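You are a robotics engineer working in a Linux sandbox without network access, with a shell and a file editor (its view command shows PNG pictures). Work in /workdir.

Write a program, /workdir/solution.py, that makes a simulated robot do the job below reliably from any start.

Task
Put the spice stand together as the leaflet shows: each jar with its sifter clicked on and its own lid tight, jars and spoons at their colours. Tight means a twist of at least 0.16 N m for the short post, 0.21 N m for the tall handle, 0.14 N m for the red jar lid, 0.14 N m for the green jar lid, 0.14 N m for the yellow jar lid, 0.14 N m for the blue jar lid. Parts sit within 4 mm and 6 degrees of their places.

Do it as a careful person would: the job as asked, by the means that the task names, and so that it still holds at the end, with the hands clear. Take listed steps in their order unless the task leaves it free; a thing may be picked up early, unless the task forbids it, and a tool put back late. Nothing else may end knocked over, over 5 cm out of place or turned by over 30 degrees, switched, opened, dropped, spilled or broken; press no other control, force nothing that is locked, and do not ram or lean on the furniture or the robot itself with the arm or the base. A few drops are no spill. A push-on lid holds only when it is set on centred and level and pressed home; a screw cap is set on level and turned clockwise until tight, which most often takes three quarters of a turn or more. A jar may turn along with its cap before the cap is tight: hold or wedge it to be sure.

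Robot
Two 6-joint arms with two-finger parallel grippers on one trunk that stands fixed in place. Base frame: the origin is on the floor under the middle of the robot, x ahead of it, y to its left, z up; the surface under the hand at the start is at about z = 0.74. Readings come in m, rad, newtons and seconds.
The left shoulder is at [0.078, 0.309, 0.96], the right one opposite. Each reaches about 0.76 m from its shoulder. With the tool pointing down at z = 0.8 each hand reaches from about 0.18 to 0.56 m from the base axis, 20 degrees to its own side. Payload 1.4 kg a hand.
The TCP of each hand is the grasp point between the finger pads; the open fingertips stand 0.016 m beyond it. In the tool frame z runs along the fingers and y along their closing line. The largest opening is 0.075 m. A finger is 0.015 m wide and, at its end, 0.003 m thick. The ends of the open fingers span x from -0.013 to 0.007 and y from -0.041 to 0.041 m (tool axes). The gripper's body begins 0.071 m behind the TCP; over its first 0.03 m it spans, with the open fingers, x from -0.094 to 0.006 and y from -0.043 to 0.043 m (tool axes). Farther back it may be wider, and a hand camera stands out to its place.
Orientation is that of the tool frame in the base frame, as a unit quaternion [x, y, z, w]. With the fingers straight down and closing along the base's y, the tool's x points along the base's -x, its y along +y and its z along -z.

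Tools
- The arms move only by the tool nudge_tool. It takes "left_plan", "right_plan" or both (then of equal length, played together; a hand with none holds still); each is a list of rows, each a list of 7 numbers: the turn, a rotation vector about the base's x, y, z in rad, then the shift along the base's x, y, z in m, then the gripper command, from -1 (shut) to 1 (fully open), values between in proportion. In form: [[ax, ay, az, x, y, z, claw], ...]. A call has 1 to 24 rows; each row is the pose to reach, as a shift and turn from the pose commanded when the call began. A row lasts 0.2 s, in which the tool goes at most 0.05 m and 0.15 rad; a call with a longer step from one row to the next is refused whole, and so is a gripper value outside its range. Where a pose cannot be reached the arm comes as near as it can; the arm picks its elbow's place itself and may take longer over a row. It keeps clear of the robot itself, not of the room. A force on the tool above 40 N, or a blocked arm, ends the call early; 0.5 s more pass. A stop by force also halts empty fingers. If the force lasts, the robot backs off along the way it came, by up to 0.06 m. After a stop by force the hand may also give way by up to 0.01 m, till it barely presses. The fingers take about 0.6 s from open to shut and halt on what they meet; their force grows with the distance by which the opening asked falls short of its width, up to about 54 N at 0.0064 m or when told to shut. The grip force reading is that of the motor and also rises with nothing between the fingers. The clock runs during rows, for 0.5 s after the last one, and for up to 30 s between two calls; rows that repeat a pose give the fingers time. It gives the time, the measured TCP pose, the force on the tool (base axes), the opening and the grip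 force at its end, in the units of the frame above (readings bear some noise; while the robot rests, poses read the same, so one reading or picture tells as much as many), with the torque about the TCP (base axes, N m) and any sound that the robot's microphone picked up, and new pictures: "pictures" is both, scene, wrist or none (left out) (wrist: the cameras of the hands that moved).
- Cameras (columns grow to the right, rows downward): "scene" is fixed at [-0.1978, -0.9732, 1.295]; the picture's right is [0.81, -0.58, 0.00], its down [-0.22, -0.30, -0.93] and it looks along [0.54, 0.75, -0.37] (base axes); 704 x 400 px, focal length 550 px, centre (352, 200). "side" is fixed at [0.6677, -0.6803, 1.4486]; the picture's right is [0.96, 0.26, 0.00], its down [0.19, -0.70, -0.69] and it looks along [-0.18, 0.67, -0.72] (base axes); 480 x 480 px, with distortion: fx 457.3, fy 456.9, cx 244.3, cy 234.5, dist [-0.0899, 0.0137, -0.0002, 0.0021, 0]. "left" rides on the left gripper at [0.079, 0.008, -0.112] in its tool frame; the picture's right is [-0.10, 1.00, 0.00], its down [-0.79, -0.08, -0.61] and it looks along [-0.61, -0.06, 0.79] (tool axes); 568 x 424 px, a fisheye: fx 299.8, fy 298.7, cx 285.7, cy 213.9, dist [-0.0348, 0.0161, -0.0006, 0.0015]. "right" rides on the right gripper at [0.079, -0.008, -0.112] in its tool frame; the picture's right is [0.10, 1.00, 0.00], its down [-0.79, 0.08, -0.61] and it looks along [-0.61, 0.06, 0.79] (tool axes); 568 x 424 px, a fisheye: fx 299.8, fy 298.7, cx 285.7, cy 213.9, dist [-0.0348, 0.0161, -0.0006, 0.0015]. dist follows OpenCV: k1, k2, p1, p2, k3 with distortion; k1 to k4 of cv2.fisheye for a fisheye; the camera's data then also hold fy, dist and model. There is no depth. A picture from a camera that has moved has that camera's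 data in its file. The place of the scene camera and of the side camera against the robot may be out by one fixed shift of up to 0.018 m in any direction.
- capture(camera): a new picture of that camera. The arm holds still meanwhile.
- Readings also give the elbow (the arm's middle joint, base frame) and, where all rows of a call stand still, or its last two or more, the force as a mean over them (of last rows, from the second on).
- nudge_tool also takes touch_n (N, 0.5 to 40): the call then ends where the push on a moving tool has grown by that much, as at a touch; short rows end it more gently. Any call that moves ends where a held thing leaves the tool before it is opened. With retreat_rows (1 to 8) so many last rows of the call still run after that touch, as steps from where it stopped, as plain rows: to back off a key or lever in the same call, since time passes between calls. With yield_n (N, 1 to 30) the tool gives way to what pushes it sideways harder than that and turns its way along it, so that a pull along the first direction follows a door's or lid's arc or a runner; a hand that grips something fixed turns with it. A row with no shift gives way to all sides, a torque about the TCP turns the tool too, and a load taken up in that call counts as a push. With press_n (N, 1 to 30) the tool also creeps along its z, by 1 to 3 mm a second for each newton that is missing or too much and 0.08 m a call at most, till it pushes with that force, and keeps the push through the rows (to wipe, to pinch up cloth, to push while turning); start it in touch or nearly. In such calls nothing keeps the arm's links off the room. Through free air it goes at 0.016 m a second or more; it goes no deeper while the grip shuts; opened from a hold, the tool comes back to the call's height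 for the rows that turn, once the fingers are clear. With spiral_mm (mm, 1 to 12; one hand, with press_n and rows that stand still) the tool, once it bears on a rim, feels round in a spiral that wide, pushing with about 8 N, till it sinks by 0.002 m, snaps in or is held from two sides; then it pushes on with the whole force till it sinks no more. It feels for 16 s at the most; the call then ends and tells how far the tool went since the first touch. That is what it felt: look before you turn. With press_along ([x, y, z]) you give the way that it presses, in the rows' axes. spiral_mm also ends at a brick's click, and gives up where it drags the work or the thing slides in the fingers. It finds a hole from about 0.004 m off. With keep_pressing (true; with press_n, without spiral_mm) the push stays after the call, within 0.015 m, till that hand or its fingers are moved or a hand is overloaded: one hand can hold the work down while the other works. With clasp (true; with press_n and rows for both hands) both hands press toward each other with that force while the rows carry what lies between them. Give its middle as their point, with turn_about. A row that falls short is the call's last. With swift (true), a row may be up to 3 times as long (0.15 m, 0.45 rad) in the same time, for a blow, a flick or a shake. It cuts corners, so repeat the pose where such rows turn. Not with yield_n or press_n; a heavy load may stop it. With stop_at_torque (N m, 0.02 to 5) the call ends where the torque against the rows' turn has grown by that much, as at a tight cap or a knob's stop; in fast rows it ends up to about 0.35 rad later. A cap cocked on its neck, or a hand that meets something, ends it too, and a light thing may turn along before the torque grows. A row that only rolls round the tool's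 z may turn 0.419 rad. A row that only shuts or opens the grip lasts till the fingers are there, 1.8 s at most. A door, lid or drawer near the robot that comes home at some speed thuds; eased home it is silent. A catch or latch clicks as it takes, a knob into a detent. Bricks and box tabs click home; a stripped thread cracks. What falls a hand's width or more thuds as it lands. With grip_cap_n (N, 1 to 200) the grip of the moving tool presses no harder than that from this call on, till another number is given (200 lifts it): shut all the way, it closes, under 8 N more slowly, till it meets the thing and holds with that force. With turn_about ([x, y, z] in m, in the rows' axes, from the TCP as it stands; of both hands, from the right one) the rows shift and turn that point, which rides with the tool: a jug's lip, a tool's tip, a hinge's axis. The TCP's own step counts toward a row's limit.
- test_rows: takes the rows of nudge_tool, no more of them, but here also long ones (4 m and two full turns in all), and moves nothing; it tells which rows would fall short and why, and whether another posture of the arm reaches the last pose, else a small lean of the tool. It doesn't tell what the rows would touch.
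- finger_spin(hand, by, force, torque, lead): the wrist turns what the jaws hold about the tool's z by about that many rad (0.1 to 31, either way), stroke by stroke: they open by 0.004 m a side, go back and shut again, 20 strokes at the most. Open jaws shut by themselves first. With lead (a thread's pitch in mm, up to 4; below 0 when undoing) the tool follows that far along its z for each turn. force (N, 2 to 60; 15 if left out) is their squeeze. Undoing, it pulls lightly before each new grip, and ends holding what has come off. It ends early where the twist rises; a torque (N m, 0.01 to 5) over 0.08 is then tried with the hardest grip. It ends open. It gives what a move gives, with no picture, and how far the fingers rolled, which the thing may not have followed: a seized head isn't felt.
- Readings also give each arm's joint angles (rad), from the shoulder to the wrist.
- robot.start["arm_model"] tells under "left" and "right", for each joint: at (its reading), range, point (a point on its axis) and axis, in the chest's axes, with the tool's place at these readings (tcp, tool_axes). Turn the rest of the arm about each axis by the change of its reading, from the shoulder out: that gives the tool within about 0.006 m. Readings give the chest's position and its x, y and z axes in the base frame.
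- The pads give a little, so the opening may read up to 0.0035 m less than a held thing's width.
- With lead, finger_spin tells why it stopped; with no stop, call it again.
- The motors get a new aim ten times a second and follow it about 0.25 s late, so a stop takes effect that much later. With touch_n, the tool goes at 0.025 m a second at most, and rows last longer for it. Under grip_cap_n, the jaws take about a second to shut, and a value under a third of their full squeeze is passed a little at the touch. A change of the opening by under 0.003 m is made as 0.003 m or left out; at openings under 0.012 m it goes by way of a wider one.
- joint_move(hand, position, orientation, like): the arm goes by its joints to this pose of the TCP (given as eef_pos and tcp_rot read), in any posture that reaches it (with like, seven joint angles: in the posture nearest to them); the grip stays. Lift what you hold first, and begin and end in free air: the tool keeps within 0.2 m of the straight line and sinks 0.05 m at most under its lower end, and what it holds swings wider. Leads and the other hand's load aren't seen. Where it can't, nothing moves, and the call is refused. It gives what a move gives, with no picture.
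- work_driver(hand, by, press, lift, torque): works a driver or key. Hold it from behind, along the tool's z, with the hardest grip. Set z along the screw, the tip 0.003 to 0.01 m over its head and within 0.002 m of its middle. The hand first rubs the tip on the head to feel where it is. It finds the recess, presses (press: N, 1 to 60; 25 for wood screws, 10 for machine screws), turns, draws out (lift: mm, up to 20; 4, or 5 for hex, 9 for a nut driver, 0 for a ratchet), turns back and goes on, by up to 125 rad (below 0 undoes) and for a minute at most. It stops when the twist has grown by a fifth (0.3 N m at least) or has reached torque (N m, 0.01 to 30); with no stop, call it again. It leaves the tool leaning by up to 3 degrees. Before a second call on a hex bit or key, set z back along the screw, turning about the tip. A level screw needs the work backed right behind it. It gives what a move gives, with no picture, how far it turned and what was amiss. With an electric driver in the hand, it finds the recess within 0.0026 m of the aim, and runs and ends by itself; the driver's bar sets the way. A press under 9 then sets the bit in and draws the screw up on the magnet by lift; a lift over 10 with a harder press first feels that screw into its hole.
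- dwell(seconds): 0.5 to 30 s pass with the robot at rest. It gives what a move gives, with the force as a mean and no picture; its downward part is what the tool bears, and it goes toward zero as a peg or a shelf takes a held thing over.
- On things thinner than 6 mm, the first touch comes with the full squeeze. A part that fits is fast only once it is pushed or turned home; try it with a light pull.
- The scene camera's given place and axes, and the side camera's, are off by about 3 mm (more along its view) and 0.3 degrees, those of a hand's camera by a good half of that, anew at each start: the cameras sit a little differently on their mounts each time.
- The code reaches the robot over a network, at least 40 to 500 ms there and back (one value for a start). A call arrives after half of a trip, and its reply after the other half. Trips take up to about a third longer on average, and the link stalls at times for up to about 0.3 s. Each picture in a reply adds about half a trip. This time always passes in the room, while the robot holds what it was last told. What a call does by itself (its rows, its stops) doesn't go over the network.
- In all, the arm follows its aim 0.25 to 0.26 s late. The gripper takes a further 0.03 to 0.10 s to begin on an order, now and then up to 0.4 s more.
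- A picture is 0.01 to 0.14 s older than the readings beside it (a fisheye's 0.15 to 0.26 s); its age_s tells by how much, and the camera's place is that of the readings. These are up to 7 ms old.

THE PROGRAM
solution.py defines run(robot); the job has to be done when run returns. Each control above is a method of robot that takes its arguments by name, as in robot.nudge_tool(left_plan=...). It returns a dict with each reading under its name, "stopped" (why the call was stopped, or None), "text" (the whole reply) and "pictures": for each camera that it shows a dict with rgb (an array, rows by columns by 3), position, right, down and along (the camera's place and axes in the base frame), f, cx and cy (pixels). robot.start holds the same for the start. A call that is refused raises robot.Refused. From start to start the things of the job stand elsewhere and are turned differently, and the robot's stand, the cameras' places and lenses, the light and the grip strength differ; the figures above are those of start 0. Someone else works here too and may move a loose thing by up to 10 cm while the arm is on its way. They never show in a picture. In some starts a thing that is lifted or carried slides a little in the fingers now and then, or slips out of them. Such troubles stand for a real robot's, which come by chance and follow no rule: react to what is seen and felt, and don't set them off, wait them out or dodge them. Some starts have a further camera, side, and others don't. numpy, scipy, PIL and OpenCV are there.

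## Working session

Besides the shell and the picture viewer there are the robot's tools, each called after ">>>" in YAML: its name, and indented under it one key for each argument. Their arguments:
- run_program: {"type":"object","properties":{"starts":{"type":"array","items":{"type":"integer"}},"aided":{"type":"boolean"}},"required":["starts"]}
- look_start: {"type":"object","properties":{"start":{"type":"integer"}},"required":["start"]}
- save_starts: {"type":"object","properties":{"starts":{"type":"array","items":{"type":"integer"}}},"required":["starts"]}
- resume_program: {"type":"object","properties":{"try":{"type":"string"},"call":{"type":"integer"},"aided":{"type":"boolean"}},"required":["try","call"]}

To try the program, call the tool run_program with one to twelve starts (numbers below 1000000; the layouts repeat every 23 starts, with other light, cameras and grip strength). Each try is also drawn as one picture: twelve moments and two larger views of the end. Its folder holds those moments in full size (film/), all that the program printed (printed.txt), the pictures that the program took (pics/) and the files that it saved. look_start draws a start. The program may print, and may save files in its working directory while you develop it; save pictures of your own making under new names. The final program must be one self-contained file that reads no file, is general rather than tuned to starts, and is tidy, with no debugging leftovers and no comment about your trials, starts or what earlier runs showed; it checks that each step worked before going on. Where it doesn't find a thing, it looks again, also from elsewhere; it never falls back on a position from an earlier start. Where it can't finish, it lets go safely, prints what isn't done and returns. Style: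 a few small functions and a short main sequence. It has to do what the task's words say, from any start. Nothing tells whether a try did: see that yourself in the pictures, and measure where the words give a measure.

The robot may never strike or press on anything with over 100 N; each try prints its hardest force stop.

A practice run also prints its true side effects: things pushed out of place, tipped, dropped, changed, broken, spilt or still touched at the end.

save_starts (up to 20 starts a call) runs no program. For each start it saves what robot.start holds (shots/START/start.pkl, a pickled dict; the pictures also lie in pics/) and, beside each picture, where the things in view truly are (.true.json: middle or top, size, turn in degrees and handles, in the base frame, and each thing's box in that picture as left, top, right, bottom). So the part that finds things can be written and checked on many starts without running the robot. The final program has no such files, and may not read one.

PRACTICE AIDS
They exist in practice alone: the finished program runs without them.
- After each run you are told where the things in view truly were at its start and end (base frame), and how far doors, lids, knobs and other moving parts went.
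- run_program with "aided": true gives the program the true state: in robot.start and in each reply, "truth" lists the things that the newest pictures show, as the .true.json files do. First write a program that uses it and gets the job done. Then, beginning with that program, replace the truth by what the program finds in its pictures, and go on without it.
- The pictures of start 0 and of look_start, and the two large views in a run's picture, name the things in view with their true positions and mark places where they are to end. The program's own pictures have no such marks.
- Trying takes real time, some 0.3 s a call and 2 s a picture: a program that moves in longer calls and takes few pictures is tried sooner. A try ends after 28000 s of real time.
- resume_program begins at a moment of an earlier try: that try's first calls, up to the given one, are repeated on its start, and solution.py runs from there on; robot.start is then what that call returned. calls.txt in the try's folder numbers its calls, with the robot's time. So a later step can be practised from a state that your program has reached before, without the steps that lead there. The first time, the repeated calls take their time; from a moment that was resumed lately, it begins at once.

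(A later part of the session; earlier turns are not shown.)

```bash
cd /workdir && wc -l src/* dev/*.py && ls runs | tail -5
```

```text
   137 src/a_geometry.py
   200 src/b_parts.py
   158 src/c_vision.py
   268 src/d_scene.py
   146 src/e_arm.py
   296 src/f_plan.py
   211 src/g_hands.py
   237 src/h_job.py
    96 dev/core.py
     7 dev/ed.py
    25 dev/exp.py
    98 dev/hook.py
    22 dev/kin.py
    25 dev/logger.py
    30 dev/measure0.py
    61 dev/measure1.py
    37 dev/measure2.py
    30 dev/measure3.py
     6 dev/sheet.py
  1653 dev/sol.py
    11 dev/t_all.py
    17 dev/t_cache.py
    43 dev/t_find.py
    24 dev/t_map.py
    53 dev/t_plan.py
    21 dev/t_servo.py
    16 dev/t_servo2.py
     9 dev/t_servo3.py
    14 dev/t_servo4.py
    22 dev/t_shade.py
    30 dev/t_shape.py
    14 dev/t_shelf.py
     9 dev/t_shelf2.py
    13 dev/t_spoon.py
    25 dev/t_stand.py
    14 dev/t_top.py
    21 dev/t_wood.py
    26 dev/t_wood2.py
    67 dev/vis0.py
  4192 total
024_start22
025_start22
026_start22
027_start22
028_start22
```

```bash
cd /workdir && cat src/a_geometry.py src/b_parts.py
```

```text
"""Puts the spice stand together: post, plate, handle, jars, sifters, lids, spoons."""
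from collections import namedtuple
from functools import cache

import cv2
import numpy as np
from scipy.spatial import ConvexHull
from scipy.spatial.transform import Rotation

# ---------------------------------------------------------------- geometry

X, Y, Z = np.eye(3)
TABLE = 0.74
MM = 0.001


def norm(v):
    return np.linalg.norm(v, axis=-1)


def unit(v):
    return v / np.maximum(norm(v), 1e-12)[..., None]


def turn(v):
    v = np.asarray(v, float)
    return Rotation.from_rotvec(v.reshape(-1, 3)).as_matrix().reshape(v.shape[:-1] + (3, 3))


def rotvec(R):
    return Rotation.from_matrix(R[..., :3, :3]).as_rotvec()


def frame(R=np.eye(3), p=np.zeros(3)):
    T = np.zeros(np.broadcast_shapes(np.shape(R)[:-2], np.shape(p)[:-1]) + (4, 4))
    T[..., :3, :3], T[..., :3, 3], T[..., 3, 3] = R, p, 1
    return T


def about(axis, angle):
    return frame(turn(np.multiply.outer(angle, axis)))


def shift(p):
    return frame(p=p)


def twist(v):
    return frame(turn(v[:3]), v[3:6])


def inv(T):
    return np.linalg.inv(T)


def apply(T, points):
    return points @ np.swapaxes(T[..., :3, :3], -1, -2) + (T[:3, 3] if T.ndim == 2 else T[..., None, :3, 3])


def polar(radius, angle):
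    return np.stack([radius * np.cos(angle), radius * np.sin(angle), 0 * radius * angle], -1)


def circle(n):
    return np.arange(n) * 2 * np.pi / n


def adjoint(T):
    """Maps a small turn and shift in the frame T to the same motion in the base frame."""
    R = T[:3, :3]
    return np.block([[R, np.zeros((3, 3))], [np.cross(T[:3, 3], R.T).T, R]])


def tool_pose(p, yaw=0.0, pitch=0.0, roll=0.0):
    """The tool at p, leaning by pitch from straight down toward the heading yaw."""
    return shift(p) @ about(Z, yaw) @ about(Y, np.pi - pitch) @ about(Z, roll)


# ---------------------------------------------------------------- kinematics

LIMITS = np.array([[-2.58, 3.01], [-1.53, 2.05], [0.035, 3.05], [-1.535, 1.535], [0.035, 3.10], [-2.06, 2.06]])


def shoulder(side):
    return np.array([0.06, 0.3 * side, 0.96])


def links(side, q):
    """The frames of the six joints and of the tool, for one or many sets of joint angles."""
    steps = [shift(shoulder(side)) @ about(Z, -side * q[..., 0]),
             shift(0.02 * X) @ about(Y, q[..., 1]),
             shift(0.264 * Z) @ about(Y, q[..., 2] - np.pi / 2),
             shift([0.245, 0, 0.06]) @ about(Y, q[..., 3] - np.pi / 2),
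             shift(-0.074 * Z) @ about(X, side * (q[..., 4] - np.pi / 2)),
             about(Z, side * q[..., 5]),
             about(Y, np.pi) @ shift([0.044, 0, 0.1663])]
    for k in range(1, 7):
        steps[k] = steps[k - 1] @ steps[k]
    return steps


def fk(side, q):
    return links(side, q)[-1]


def screws(side, q):
    """The motion (turn, then shift of the base origin) that each joint gives the tool."""
    chain = links(side, q)
    axes = np.array([T[:3, :3] @ axis for T, axis in zip(chain, (-side * Z, Y, Y, Y, side * X, side * Z))])
    return np.hstack([axes, np.cross([T[:3, 3] for T in chain[:6]], axes)]).T


def jacobian(side, q, point):
    S = screws(side, q)
    return S[3:] + np.cross(S[:3].T, point).T


def ik(side, T):
    """Joint angles for one or many tool poses, and how far (rad) they keep from any limit."""
    x, z = T[..., :3, 0], T[..., :3, 2]
    hub = T[..., :3, 3] - 0.044 * x - 0.1663 * z - shoulder(side)
    heading = np.arctan2(hub[..., 1], hub[..., 0])
    out, across = polar(1, heading), polar(1, heading + np.pi / 2)
    pitch = np.arctan2((z * out).sum(-1), -z[..., 2])
    swing = np.arcsin(np.clip((z * across).sum(-1), -1, 1))
    unrolled = -np.cos(pitch)[..., None] * out - np.sin(pitch)[..., None] * Z
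    roll = np.arctan2((np.cross(unrolled, x) * z).sum(-1), (unrolled * x).sum(-1))
    r = norm(hub[..., :2]) - 0.02 - 0.074 * np.sin(pitch)
    h = hub[..., 2] + 0.074 * np.cos(pitch)
    upper, fore, crook = 0.264, np.hypot(0.245, 0.06), np.arctan2(0.06, 0.245)
    stretch = (r * r + h * h - upper ** 2 - fore ** 2) / (2 * upper * fore)
    bend = np.arccos(np.clip(stretch, -1, 1))
    lift = np.arctan2(r, h) - np.arctan2(fore * np.sin(bend), upper + fore * np.cos(bend))
    q = np.stack([-side * heading, lift, bend + crook, np.pi - pitch - lift - bend - crook,
                  np.pi / 2 + side * swing, -side * roll], -1)
    spare = np.minimum(q - LIMITS[:, 0], LIMITS[:, 1] - q).min(-1)
    return q, np.minimum(spare, np.where(stretch < 1, 0.4 * bend, 1 - stretch))


# ---------------------------------------------------------------- the parts

COLOURS = ("green", "yellow", "blue", "red")
SHADES = COLOURS + ("white", "wood", "lit", "steel")
BASE_TOP, POST_TOP, PLATE_TOP, SOCKET_TOP, JAR_TOP = 16 * MM, 40 * MM, 8 * MM, 22 * MM, 91 * MM
SIFTER_FOOT, LID_FOOT = 85 * MM, 75 * MM
HOLE_RADIUS = 24.5 * MM
HOLES = dict(zip(COLOURS, polar(50 * MM, circle(4) + np.pi / 4)))
SOCKETS = dict(zip(COLOURS, polar(67 * MM, circle(4))))
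SPOONS = {"green": (105, 14.5), "yellow": (100, 12), "blue": (96, 9.5), "red": (112, 18)}


def profiles(kind, colour):
    """A part as turned solids: where each stands, and its corners as (radius, height, shade of the next face)."""
    here = np.eye(4)
    if kind == "base":
        return [(here, [(0, 0, None), (81.8, 0, None), (81.8, 16, "white"), (0, 16, None)]),
                (here, [(3.9, 16, "steel"), (3.9, 28, "steel"), (0, 28, None)])]
    if kind == "post":
        return [(here, [(0, 0, "steel"), (4.2, 0, "wood"), (13.4, 0, "wood"), (13.4, 40, "wood"), (0, 40, None)]),
                (here, [(3.9, 40, "steel"), (3.9, 60, "steel"), (0, 60, None)])]
    if kind == "handle":
        corners = [(4.2, 0), (11, 0), (11, 14), (7.5, 27), (7.3, 65), (15, 77), (15, 91), (11, 97), (0, 97)]
        return [(here, [(0, 0, "steel")] + [(r, z, "wood") for r, z in corners])]
    if kind == "plate":
        solids = [(here, [(0, 0, None), (81.7, 0, "white"), (81.7, 8, "white"), (0, 8, None)])]
        for c in COLOURS:
            solids += [(shift(HOLES[c]), [(31, 8, None), (30, 8, c), (25.3, 8, None), (24.5, 8, None)]),
                       (shift(SOCKETS[c]), [(11, 8, None), (9.7, 8, c), (9.7, 22, c), (0, 22, None)])]
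        return solids
    if kind == "jar":
        spice = "lit" if colour == "blue" else colour
        return [(here, [(23, 0, "glass"), (23, 70, "glass"), (18, 78, "glass"), (18, 91, None)]),
                (here, [(23, 19, colour), (23, 25.2, "lit"), (23, 49.9, colour), (23, 60.1, None), (23, 61, None)]),
                (here, [(21.3, 61, spice), (21.3, 68.7, spice), (13.7, 76, spice), (13.7, 80.8, spice), (0, 80.8, None)])]
    if kind == "spoon":
        length, r = SPOONS[colour]
        bowl = [(r * np.sin(a), -r * np.cos(a), colour) for a in np.linspace(0, np.pi / 2, 4)] + [(0, 0, None)]
        return [(here, [(0, 0, colour), (5.25, 0, colour), (5.25, 68, colour), (4, 77, None)]),
                (shift([4.5 * MM, 0, (length - r) * MM]) @ about(Y, np.pi / 2), bowl)]
    r, h, shade = (18.5, 8.7, "white") if kind == "sifter" else (22.9, 20.6, colour)
    return [(here, [(0, 0, shade), (r, 0, shade), (r, h, shade), (0, h, None)])]


class Shape:
    """The edges that a part can show, and the cylinders that it fills."""

    def __init__(self, kind, colour):
        rims, flanks, rods = [], [], []
        for T, corners in profiles(kind, colour):
            rz = np.array([c[:2] for c in corners], float) * MM
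            run = unit(np.diff(rz, axis=0))
            normal = run[:, ::-1] * [1, -1]
            for k, (_, _, shade) in enumerate(corners[:-1]):
                (r0, z0), (r1, z1) = rz[k], rz[k + 1]
                if z1 > z0:
                    rods.append([*apply(T, z0 * Z), *T[:3, 2], z1 - z0, max(r0, r1), min(r0, r1) * (shade != "glass")])
                if shade not in SHADES:
                    continue
                count = int(np.ceil((z1 - z0) / (4 * MM)))
                for r, z in rz[k] + np.outer(np.arange(count) + 0.5, rz[k + 1] - rz[k]) / max(count, 1):
                    flanks += [[*apply(T, z * Z), *T[:3, 2], r, *normal[k], s, SHADES.index(shade)] for s in (1, -1)]
                for end, other in ((k, k - 1), (k + 1, k + 1)):
                    if rz[end, 0] == 0 or not 0 <= other < len(run):
                        continue
                    inward = run[k] * (k - other)
                    painted = shade not in ("lit", corners[other][2])
                    if painted or inward @ normal[other] < 0:
                        out = polar(1, circle(max(12, int(rz[end, 0] / (0.7 * MM))))) @ T[:3, :3].T
                        P, own, next_to, into = (out * a + T[:3, 2] * b for a, b in
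                                                 (rz[end], normal[k], normal[other], inward))
                        rims.append(np.c_[P + T[:3, 3], np.cross(out, T[:3, 2]), into,
                                          np.full(len(out), SHADES.index(shade)), own, next_to,
                                          np.full(len(out), painted)])
        self.rims, self.flanks, self.rods = np.vstack(rims), np.array(flanks), np.array(rods)
        self.skin = np.vstack([apply(T, polar(r * MM, circle(max(6, int(r / 3)))) + z * MM * Z)
                               for T, corners in profiles(kind, colour) for r, z, _ in corners if r])

    def outline(self, eye):
        """Rows of point, tangent, inward direction and shade for the edges that face this eye."""
        sight = unit(eye - self.rims[:, :3])
        own, other = (sight * self.rims[:, 10:13]).sum(1), (sight * self.rims[:, 13:16]).sum(1)
        rims = self.rims[(own > 0.12) & ((other < 0) | (self.rims[:, 16] > 0)), :10]
        centre, axis = self.flanks[:, :3], self.flanks[:, 3:6]
        r, nr, nz, sign, shade = self.flanks[:, 6:].T[..., None]
        height = ((eye - centre) * axis).sum(1)[:, None]
        toward = eye - centre - height * axis
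        cos = (r - nz / nr * height) / np.maximum(norm(toward), 1e-6)[:, None]
        out = unit(toward) * cos + np.cross(axis, unit(toward)) * sign * np.sqrt(np.maximum(1 - cos ** 2, 0))
        flanks = np.c_[centre + r * out, nr * axis - nz * out, -nr * out - nz * axis, shade]
        return np.vstack([rims, flanks[np.abs(cos[:, 0]) < 0.9]])


class Part:
    """One thing of the job. Its frame has z along its axis and the origin at its foot."""

    def __init__(self, kind, colour=None):
        self.kind, self.colour = kind, colour
        self.name = f"{colour} {kind}" if colour else kind
        self.shape = Shape(kind, colour)
        rods = self.shape.rods
        ends = np.vstack([rods[:, :3], rods[:, :3] + rods[:, 3:6] * rods[:, 6:7]])
        self.height = SPOONS[colour][0] * MM if kind == "spoon" else ends[:, 2].max()
        self.radius = rods[:, 7].max()
        self.reach = norm(self.shape.skin - self.height / 2 * Z).max()
        self.round, self.long = kind not in ("plate", "spoon"), kind in ("post", "handle", "spoon")
        self.parent, self.local, self.slot = None, np.eye(4), None
        self.holder, self.seat = None, None
        self.lost, self.seated, self.done = True, False, False

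    @property
    def found(self):
        return not self.lost and getattr(self.parent, "found", True)

    @property
    def pose(self):
        return self.parent.pose @ self.local

    @property
    def middle(self):
        return apply(self.pose, self.height / 2 * Z)

    @property
    def lying(self):
        return self.pose[2, 2] < 0.7

    @property
    def place(self):
        return self.holder.pose @ self.seat

    def spins(self, pose):
        """Whether it is all the same how the part is turned about its axis when it is put there."""
        return self.round or (self.kind == "spoon" and pose[2, 2] > 0.7)

    def rest(self, lying):
        """Its pose when it rests on a surface with its middle over the origin."""
        if not lying:
            return np.eye(4)
        if self.kind == "spoon":
            length, r = SPOONS[self.colour]
            foot, slope = 5 * MM, (r - 9.5) / (length - r)
        else:
            foot, slope = {"post": (13.5 * MM, 0), "handle": (11 * MM, 0.052)}[self.kind]
        return shift([self.height / 2, 0, foot]) @ about(Y, slope - np.pi / 2)

    def rods(self, pose=None):
        pose = self.pose if pose is None else pose
        rods = self.shape.rods
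        return np.c_[apply(pose, rods[:, :3]), rods[:, 3:6] @ pose[:3, :3].T, rods[:, 6:]]

    def distance(self, points):
        """How far the points keep from this part."""
        local = apply(inv(self.pose), points)
        nearest = np.full(points.shape[:-1], np.inf)
        for k, rod in enumerate(self.shape.rods):
            along = (local - rod[:3]) @ rod[3:6]
            side = np.sqrt(np.maximum(((local - rod[:3]) ** 2).sum(-1) - along ** 2, 0)) - rod[7]
            if self.kind == "plate" and k == 0:
                side = np.maximum(side, HOLE_RADIUS - norm(np.abs(local[..., :2]) - HOLES["green"][:2]))
            end = np.abs(along - rod[6] / 2) - rod[6] / 2
            outside = np.hypot(np.maximum(side, 0), np.maximum(end, 0))
            nearest = np.minimum(nearest, outside + np.minimum(np.maximum(side, end), 0))
        return nearest


# ---------------------------------------------------------------- the hand

def finger_balls():
    """One finger as balls (x, y, z, radius), its pad lying in the plane y = 0."""
    levels, width, thick = (-62, -52, -45, -35, -20, 0, 16), (102, 102, 78, 57, 39, 20, 6), (26, 26, 20, 16, 10, 6, 3)
    balls = []
    for z in (14.5, 11, 6.5, 1, -6, -14, -23, -33, -44, -58):
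        r, far = np.interp(z, levels, thick) / 2, np.interp(z, levels, width)
        balls += [(x, r, z, r) for x in np.linspace(6 - r, r - far, 3 if z > 5 else 4 if z > -10 else 5)]
    return np.array(balls) * MM


FINGER = finger_balls()
BODY = np.array([(x, y, -78, 15) for x in (-6, -31, -57, -82) for y in (-31, 0, 31)]
                + [(-44, 0, z, 35) for z in (-108, -140)]) * MM


def hand_balls(side, gap):
    """Fingers, body and, last, the camera on its stick, as balls in the tool frame, for one or many openings."""
    camera = [(x, 8 * side, -122, 7) for x in (0, 14, 28, 42, 56, 70)] + [(87, 9 * side, -122, 19)]
    balls = np.vstack([FINGER, FINGER * [1, -1, 1, 1], BODY, np.array(camera) * MM])
    travel = np.repeat([0.5, -0.5, 0], [len(FINGER), len(FINGER), len(BODY) + len(camera)])
    return balls + np.multiply.outer(gap, np.outer(travel, [0, 1, 0, 0]))


def arm_balls(side, q, gap):
    """Centres and radii of hand, wrist and forearm, with a margin that grows away from the TCP."""
    chain, hand = links(side, q), hand_balls(side, gap)
    elbow, wrist, knuckle = (chain[k][..., :3, 3] for k in (2, 3, 4))
    limb = np.stack([knuckle, wrist, 0.75 * wrist + 0.25 * elbow, (wrist + elbow) / 2], -2)
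    shut = hand_balls(side, 0)
    radii = np.r_[shut[:, 3] + 0.03 * np.maximum(norm(shut[:, :3]) - 0.02, 0), np.full(4, 0.04)]
    return np.concatenate([apply(chain[6], hand[..., :3]), limb], -2), radii
```

```bash
cd /workdir && cat src/h_job.py dev/hook.py
```

```text
# ---------------------------------------------------------------- joining the parts

Thread = namedtuple("Thread", "tight pitch grip press")
THREADS = {"post": Thread(0.16, 1.25 * MM, 50, 3), "handle": Thread(0.21, 1.25 * MM, 50, 3),
           "lid": Thread(0.14, 4 * MM, 60, 28)}
ENTRY = np.transpose([[0.4, 0, -0.4, -0.5, -0.5, -0.5, -0.5, -0.5, -0.55, -0.6, -0.7, -0.8, -0.9, -1, -1],   # low edge
                      [-1, -1, -1, -0.6, -0.1, 0.4, 0.9, 1, 1, 1, 0.9, 0.8, 0.6, 0.3, 0],                    # slide
                      [1, 1, 1, 1, 1, 1, 1, 0.85, 0.7, 0.5, 0.3, 0.15, 0, -0.1, 0]])                         # lean
PROBES = np.vstack([np.zeros((2, 3)), polar(1.6 * MM, circle(5)), polar(3 * MM, circle(7))])


class Fitter(Cell):
    """Sets parts into their seats, screws them tight and clicks them home."""

    def jostle(self, part):
        """Allows for the play of all that bears a part which has been pushed on."""
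        plays = {"jar": sigma(0.3, 0, 1.2, 0), "plate": sigma(0.1, 2, 0.3, 0), "base": sigma(0, 0, 0.5, 0)}
        while part := part.holder:
            self.scene.loosen(part, plays.get(part.kind, np.zeros(6)))

    def insert(self, arm):
        """Lowers the held part into its seat. A wide part comes in leaning, so that its low edge hooks the
        rim and guides it; where a part bears on the rim, it is tried all round."""
        part = arm.load
        mouth, rest, push, lean = FITS[part.kind]
        tool = self.spin_for(arm, part.place @ shift(rest * Z), mouth - rest + 0.015)
        ahead = unit(tool[:3, 0] * [1, 1, 0])
        slide, depth = ahead * abs(lean) * 20 * MM, min(6 * MM, mouth - rest)

        def over(height, aside=0, leaning=0):
            height += abs(lean * leaning) * 19 * MM
            tilt = about(np.cross(Z, ahead), lean * leaning)
            return part.place @ shift(height * Z + aside) @ tilt @ self.fitted(arm, tool)

        def height():
            return (inv(part.place) @ part.pose)[2, 3]

        self.travel(arm, over(mouth + 0.015))
        self.check_load(arm)
        for aside in PROBES:
            arm.glide(over(mouth + 5 * MM, aside - slide, 1), 0.3)
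            self.check_load(arm)
            arm.settle(over(mouth + 3 * MM, aside - slide, 1), part.local[:3, 3])
            arm.push([over(mouth + down * depth, aside + along * slide, leaning)
                      for down, along, leaning in ENTRY[::1 if lean else 2]], np.zeros(3))
            self.jostle(part)
            if height() < mouth - 0.55 * depth:
                break
        else:
            raise Trouble(f"the {part.name} does not enter its seat")
        heights = np.linspace(height(), rest - MM, 3 + int(mouth / 0.004))
        arm.push([over(h, aside / 2) for h in heights], -push * Z, part.local[:3, 3])
        arm.relax()
        if height() > rest + 3.5 * MM:
            raise Trouble(f"the {part.name} sticks on its way in")
        rest *= part.kind != "spoon"
        yaw = about(Z, rotvec(inv(part.place) @ part.pose)[2] * (not part.round))
        self.scene.put(part, part.place @ shift(rest * Z) @ yaw, part.holder, sigma(1.5, 6, 0.8, 1.5))
        part.seated = True
        self.let_go(arm, arm.width)
        self.confirm(arm, part, rest)

    def confirm(self, arm, part, height=0):
        """Makes sure from pictures that a part sits level at this height over its seat."""
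        seen = self.look(arm, part)
        for arm, tool in self.planner.vantages(part, 3) if seen < 0.5 else []:
            self.travel(arm, tool)
            if (seen := self.look(arm, part)) < 0.5:
                self.jostle(part)
                self.scene.loosen(part, sigma(4, 30, 2, 4))
                seen = self.look(arm, part)
            if seen >= 0.5:
                break
        miss = inv(part.seat @ shift(height * Z)) @ part.local
        if seen < 0.5 or norm(miss[:2, 3]) > 4 * MM or abs(miss[2, 3]) > 2.5 * MM or miss[2, 2] < np.cos(6 * DEG):
            part.seated, part.lost = False, seen < 0.5
            raise Trouble(f"the {part.name} does not sit in its place")

    def screw(self, part):
        """Turns a part clockwise, stroke by stroke, till twice running the torque stops the hand. A lid is
        pressed down hard meanwhile, so that its jar stays put."""
        tight, pitch, grip, press = THREADS[part.kind]
        arm, tool, width, span, cost = self.planner.stroke(part)
        if cost == np.inf:
            raise Trouble(f"no hand can turn the {part.name}")
        self.reach_for(arm, part, tool, width)
        opening, angles = arm.opening, np.linspace(0, span, int(span / (6 * DEG)) + 2)
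        point, stops = apply(inv(tool), tool[2, 3] * Z), 0
        for _ in range(int((FITS[part.kind].rest / pitch + 1.5) * 2 * np.pi / span) + 3):
            sinks = np.minimum(angles * pitch / (2 * np.pi), max((part.local - part.seat)[2, 3], 0))
            path = part.pose @ shift(np.outer(-sinks, Z)) @ about(Z, -angles) @ tool
            arm.settle(path[0], within=1.3 * MM)
            arm.jaws(0, grip)
            if abs(arm.gap - width) > 4.5 * MM or arm.push(path[:1], -press * Z, point):
                raise Trouble(f"the {part.name} is not gripped well")
            stopped = arm.push(path, -press * Z, point, stop_at_torque=tight + 0.05)
            reached = norm(rotvec(inv(path) @ arm.pose)).argmin()
            stops = (stops * (angles[reached] < 20 * DEG) + 1) * ("torque" in (stopped or ""))
            arm.relax()
            arm.jaws(opening)
            part.local = part.local @ shift(-sinks[reached] * Z)
            self.scene.loosen(part, sigma(0.3, 0, 0.1, 0.7))
            self.jostle(part)
            if stops == 2:
                self.let_go(arm, width)
                return self.confirm(arm, part)
            arm.drive([arm.reading(T) for T in path[reached::-1]], 1)
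            self.look(arm, part)
        part.seated = False
        raise Trouble(f"the {part.name} does not get tight")

    def click(self, part):
        """Presses on a sifter with the shut fingertips, harder and harder, till it is heard to snap home."""
        arm, tool, _, _, cost = self.planner.stroke(part, "press", [0])
        if cost == np.inf:
            raise Trouble(f"no hand can press on the {part.name}")
        arm.jaws(0, GRIPS["press"][3])
        self.travel(arm, part.pose @ shift(0.02 * Z) @ tool)
        self.look(arm, part)
        arm.settle(part.pose @ shift(0.004 * Z) @ tool, 16 * MM * Z, 1.3 * MM)
        snaps = arm.snaps
        for force in (3, 14, 22, 28, 33, 37):
            if arm.push([part.pose @ tool], -force * Z, 16 * MM * Z) or arm.snaps > snaps:
                break
        arm.relax()
        arm.glide(shift(0.03 * Z) @ arm.pose)
        arm.jaws(OPEN)
        if arm.snaps == snaps:
            part.seated = False
            raise Trouble(f"the {part.name} does not click")
        self.scene.put(part, part.place, part.holder, sigma(1, 0, 0.3, 1))
        self.confirm(arm, part)


# ---------------------------------------------------------------- the job

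class Job(Fitter):
    """Follows the leaflet part by part, and starts a part anew where something goes wrong."""

    def next_move(self, part):
        """The next move that brings a part nearer to its seat, and whether it ends there."""
        mouth, rest, _, _ = FITS[part.kind]
        for yaws in self.planner.facings() if part.kind == "plate" else [[0]]:
            seats = [shift(part.seat[:3, 3]) @ about(Z, yaw) for yaw in yaws]
            goals = [part.holder.pose @ seat @ shift(rest * Z) for seat in seats]
            if move := self.planner.next_move(part, goals, mouth - rest + 0.015):
                for seat, goal in zip(seats, goals):
                    if move.goal is goal:
                        part.seat = seat
                        return move, True
                return move, False
        raise Trouble(f"no hand can bring the {part.name} to its place")

    def fetch(self, part):
        """Gets a part into a hand that can seat it, clearing the way and changing the grip as needed."""
        for _ in range(8):
            if self.stale or not (part.found and part.holder.found):
                self.search()
            if not (part.found and part.holder.found):
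                raise Trouble(f"the {part.name} or its place is not in sight")
            move, last = self.next_move(part)
            self.pick(move)
            if last:
                return move.arm
            self.set_down(move.arm, move.goal)
        raise Trouble(f"the {part.name} gets no nearer to its place")

    def mount(self, part):
        if not part.seated:
            self.insert(self.fetch(part))
        if self.stale:
            self.search()
        if part.kind in THREADS:
            self.screw(part)
        elif part.kind == "sifter":
            self.click(part)
        part.done = True

    def free(self, arm):
        """Gets a hand out of touch with everything, and puts down what it holds."""
        arm.reset()
        arm.bias *= 0
        if arm.load and arm.gap < arm.width - 5 * MM:
            arm.load.lost, arm.load, self.stale = True, None, True
        if not arm.load and arm.opening == 0:
            arm.jaws(min(arm.gap + 2 * PLAY, OPEN))
        for _ in range(4):
            if self.planner.gap(arm, arm.true(arm.q)[None], arm.gap)[0] < 0.012:
                arm.glide(shift(0.02 * Z) @ arm.pose if arm.load else arm.pose @ shift(-0.02 * Z), 0.3)
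        if arm.load:
            spots = self.planner.spots(arm.load, [(self.scene.base.middle, 0.1)], 8)
            spots.insert(0 if arm.origin[2, 3] < TABLE + 0.03 else len(spots), arm.origin)
            self.set_down(arm, min(spots, key=lambda spot: self.spins(arm, spot, 0.03)[1].min() // 3))

    def attempt(self, step, *parts):
        """Tries a step several times, each time in a somewhat different way."""
        for k in range(5):
            self.planner.whim = 0.7 * k
            try:
                for arm in self.arms if self.upset else []:
                    self.free(arm)
                self.upset = False
                return step(*parts)
            except (Trouble, self.robot.Refused) as trouble:
                print(trouble)
                self.upset = True
        return None

    def ready(self, part):
        """Whether all that has to come before a part is done."""
        before = [other for step in self.scene.steps for other in step if other.holder is part.holder]
        return (part.holder.done or part.holder is self.scene.base) and all(
            other.done for other in before[:before.index(part)] if other.kind in ("plate", "sifter"))

    def ease(self, part):
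        """How hard it is to take a part as things lie; the easiest goes first."""
        return self.planner.holds(part, part.pose).min() if part.found else np.inf

    def park(self):
        for arm in self.arms:
            arm.opening = OPEN
            self.travel(arm, lookout(arm, *PARK))


def run(robot):
    job = Job(robot)
    job.attempt(job.survey)
    for step in job.scene.steps:
        waiting = [part for part in step if job.ready(part)]
        while waiting:
            waiting.sort(key=job.ease)
            job.attempt(job.mount, waiting.pop(0))
    job.attempt(job.park)
    missing = [part.name for step in job.scene.steps for part in step if not part.done]
    print("Not done: " + ", ".join(missing) if missing else "The spice stand is put together.")
"""development only: logging, overlays, checkpoints"""
import os,pickle,time,sys
import sol
from sol import *
cv2.setNumThreads(1)
np.set_printoptions(precision=1,suppress=True,linewidth=200)
class Counted:
    def __init__(s,robot,n=0): s._r=robot; s.Refused=robot.Refused; s.start=robot.start; s.n=n; s.last=robot.start; s.truth=robot.start.get('truth'); s.t=robot.start['time_s']
    def __getattr__(s,name):
        if name.startswith('_'): raise AttributeError(name)
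        def call(**kw):
            t0=time.time(); r=getattr(s._r,name)(**kw); CLOCK['pic' if r.get('pictures') else 'move']+=time.time()-t0; s.n+=1; s.last=r; s.t=r.get('time_s',s.t)
            if r.get('truth') and r.get('pictures'): s.truth=r['truth']
            extra=[l for l in r['text'].split('\n') if l and not l.startswith(('left_','right_','chest','time_s','left j','right j')) and 'picture' not in l and 'camera' not in l]
            if extra or r['stopped']: log('  robot:',r['stopped'] or '',*[l[:200] for l in extra if l not in str(r['stopped'])])
            return r
        return call
ROBOT=None; CLOCK={'pic':0,'move':0}; T0=time.time()
def clock(): return 'real %.0f cpu %.0f pics %.0f moves %.0f'%(time.time()-T0,time.process_time(),CLOCK['pic'],CLOCK['move'])
def log(*a): print(f'[{ROBOT.n} {ROBOT.t:.0f}s]',*a,flush=True)
def overlay(sc,v,sup,zoom=1.5):
    im=cv2.resize(v.rgb[...,::-1],None,fx=zoom,fy=zoom,interpolation=cv2.INTER_CUBIC)
    for p in sup:
        o=Outline(v,p,p.pose,sc.rods(but=p))
        if not len(o): continue
        off,f=o.edges()
        for u,g in zip(o.pixels,f&(abs(off)<1.3)): cv2.circle(im,tuple(((u+.5)*zoom*8-4).astype(int).tolist()),7,(255,255,0) if g else (255,0,255),-1,shift=3)
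        cv2.putText(im,'%.2f'%sup[p],tuple((o.pixels.mean(0)*zoom).astype(int).tolist()),0,.4,(0,0,0),1)
    return im
_absorb=Scene.absorb
def absorb(self,view,first=None):
    before=first.pose if first is not None and first.found else None
    sup=_absorb(self,view,first); os.makedirs('v',exist_ok=True)
    if first is not None or VERBOSE:
        im=overlay(self,view,sup); cv2.putText(im,f'{ROBOT.n} {first.name if first else ""}',(5,20),0,.7,(0,0,255),2)
        cv2.imwrite(f'v/{ROBOT.n:04d}.jpg',im,[1,85])
        if first is not None: log('  look',first.name,'%.2f'%sup.get(first,-1),'moved',(first.pose-before)[:3,3]*1e3,'%.1fdeg'%np.degrees(np.arccos(min(1,first.pose[:3,2]@before[:3,2]))),'low:',*[f'{p.name} {s:.2f}' for p,s in sup.items() if s<.5 and p is not first])
    return sup
VERBOSE=False
Scene.absorb=absorb
def checkpoint(cell,tag):
    keep=[(a.robot,a.reply) for a in cell.arms]
    for a in cell.arms: a.robot=a.reply=None
    pickle.dump((cell,ROBOT.n),open(f'ck_{tag}.pkl','wb'))
    for a,(r,p) in zip(cell.arms,keep): a.robot,a.reply=r,p
    log('CHECKPOINT',tag,clock())
def begin(robot,ck=None):
    global ROBOT
    if ck:
        cell,n=pickle.load(open(f'/workdir/runs/{ck}.pkl','rb')); ROBOT=Counted(robot,n)
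        for a in cell.arms: a.robot=ROBOT; a.read(robot.start)
        cell.__class__=Fitter
        for p in cell.scene.all: p.shape=Shape(p.kind,p.colour)
        return cell
    ROBOT=Counted(robot); return Fitter(ROBOT)
def truth(name):
    return [t for t in (ROBOT.truth or []) if name in t['name']]
def describe(m):
    g=grips(m.part.kind,m.part.colour); T=m.part.pose@m.tool
    return '%s %s h%.0f tilt%.0f pitch%.0f incl%.0f -> %s %s'%(m.arm.hand[0],m.part.name,g.points[m.grip][2]*1e3,np.degrees(np.arccos(-m.tool[2,2]))*np.sign(m.tool[2,0]),np.degrees(np.arccos(-T[2,2])),np.degrees(np.arcsin(abs(T[2,1]))),'up' if m.goal[2,2]>.7 else 'lying',m.goal[:2,3].round(2).tolist())
def exerted(arm,at,moved=0):
    """force and torque about the point at, from the joints' deflection"""
    w=np.linalg.solve(screws(arm.side,arm.q).T,STIFFNESS*(arm.aim-arm.q-arm.bias-DRAG*moved))
    return w[3:],w[:3]-np.cross(at,w[3:])
def fetch(c,part,seat,rise):
    for k in range(6):
        g=seat(); m=c.planner.next_move(part,[g],rise); log(describe(m)); c.pick(m)
        if m.goal is g: return m.arm
        c.set_down(m.arm,m.goal)
def rel(arm,seat):
    D=inv(seat)@arm.load.pose; return 'at %s tilt %.1f'%(D[:3,3]*1e3,np.degrees(np.arccos(min(1,D[2,2]))))
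_settle=Arm.settle
def settle(self,pose,point=np.zeros(3),**kw):
    n=ROBOT.n; _settle(self,pose,point,**kw); log('  settle',ROBOT.n-n,(apply(self.pose,point)-apply(pose,point))*1e3,'bias',self.bias*1e3,'spare %.2f'%ik(self.side,pose)[1])
Arm.settle=settle
def rims(sc,v,p):
    """median miss (mm, outward) of each rim and flank of a part"""
    o=Outline(v,p,p.pose,sc.rods(but=p),400); off,f=o.edges(5.); J=np.einsum('mi,mij->mj',o.normal,o.slope)[:,3:]; mm=off/norm(J)*1e3
    flank=abs(o.rows[:,5])>.5; key=np.c_[norm(o.rows[:,:2])*1e3,np.where(flank,-1,o.rows[:,2]*1e3),np.where(flank,np.sign(o.normal[:,0]),np.where(abs(J[:,2])>.4*norm(J),np.sign(J[:,2]),0))].round()
    return ' | '.join('r%d z%d %+d: %.1f (%d/%d)'%(*k,np.median(mm[m&f]) if (m&f).any() else 9,(m&f).sum(),m.sum()) for k in np.unique(key,axis=0) for m in [(key==k).all(1)] if m.sum()>2)
def orbit(c,arm,p,views):
    for yaw,pitch,roll,d in views:
        h=np.arctan2(*(p.middle-shoulder(arm.side))[1::-1])+yaw; T=tool_pose(p.middle,h,pitch,roll)@shift(-d*Z)
        if ik(arm.side,T)[1]<.05: log('no',yaw,pitch,roll); continue
        c.travel(arm,T); v=arm.picture(); c.scene.absorb(v,p); print('   ',rims(c.scene,v,p))
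_push=Arm.push
def push(self,poses,force,*a,**kw):
    why=_push(self,poses,force,*a,**kw); T=poses[-1]; pt=self.load.local[:3,3] if self.load else np.zeros(3)
    log('  push',force.round(0),'off',(apply(self.pose,pt)-apply(T,pt))*1e3,'rot',np.degrees(rotvec(self.pose@inv(T))),'F',self.reply[self.hand+'_force'],'M',self.reply[self.hand+'_moment']); return why
Arm.push=push
def brief(*names):
    return ' '.join('%s %s z%s yaw %s tilt %s;'%(t['name'],t['centre'][:2],t['foot_top_z'],t['yaw'],t['tilt']) for n in names for t in truth(n))
_find=Scene.find
def find(self,part,views,area,lying):
    e,pose=_find(self,part,views,area,lying); m=apply(pose,part.height/2*Z)
    if part.kind in('post','handle') or part.parent or e<.35: log('  find',part.name,'%.2f'%e,m[:2].round(3).tolist(),'axis %.0f'%np.degrees(np.arctan2(pose[1,2],pose[0,2])) if lying else 'up',len(views))
    return e,pose
Scene.find=find
```

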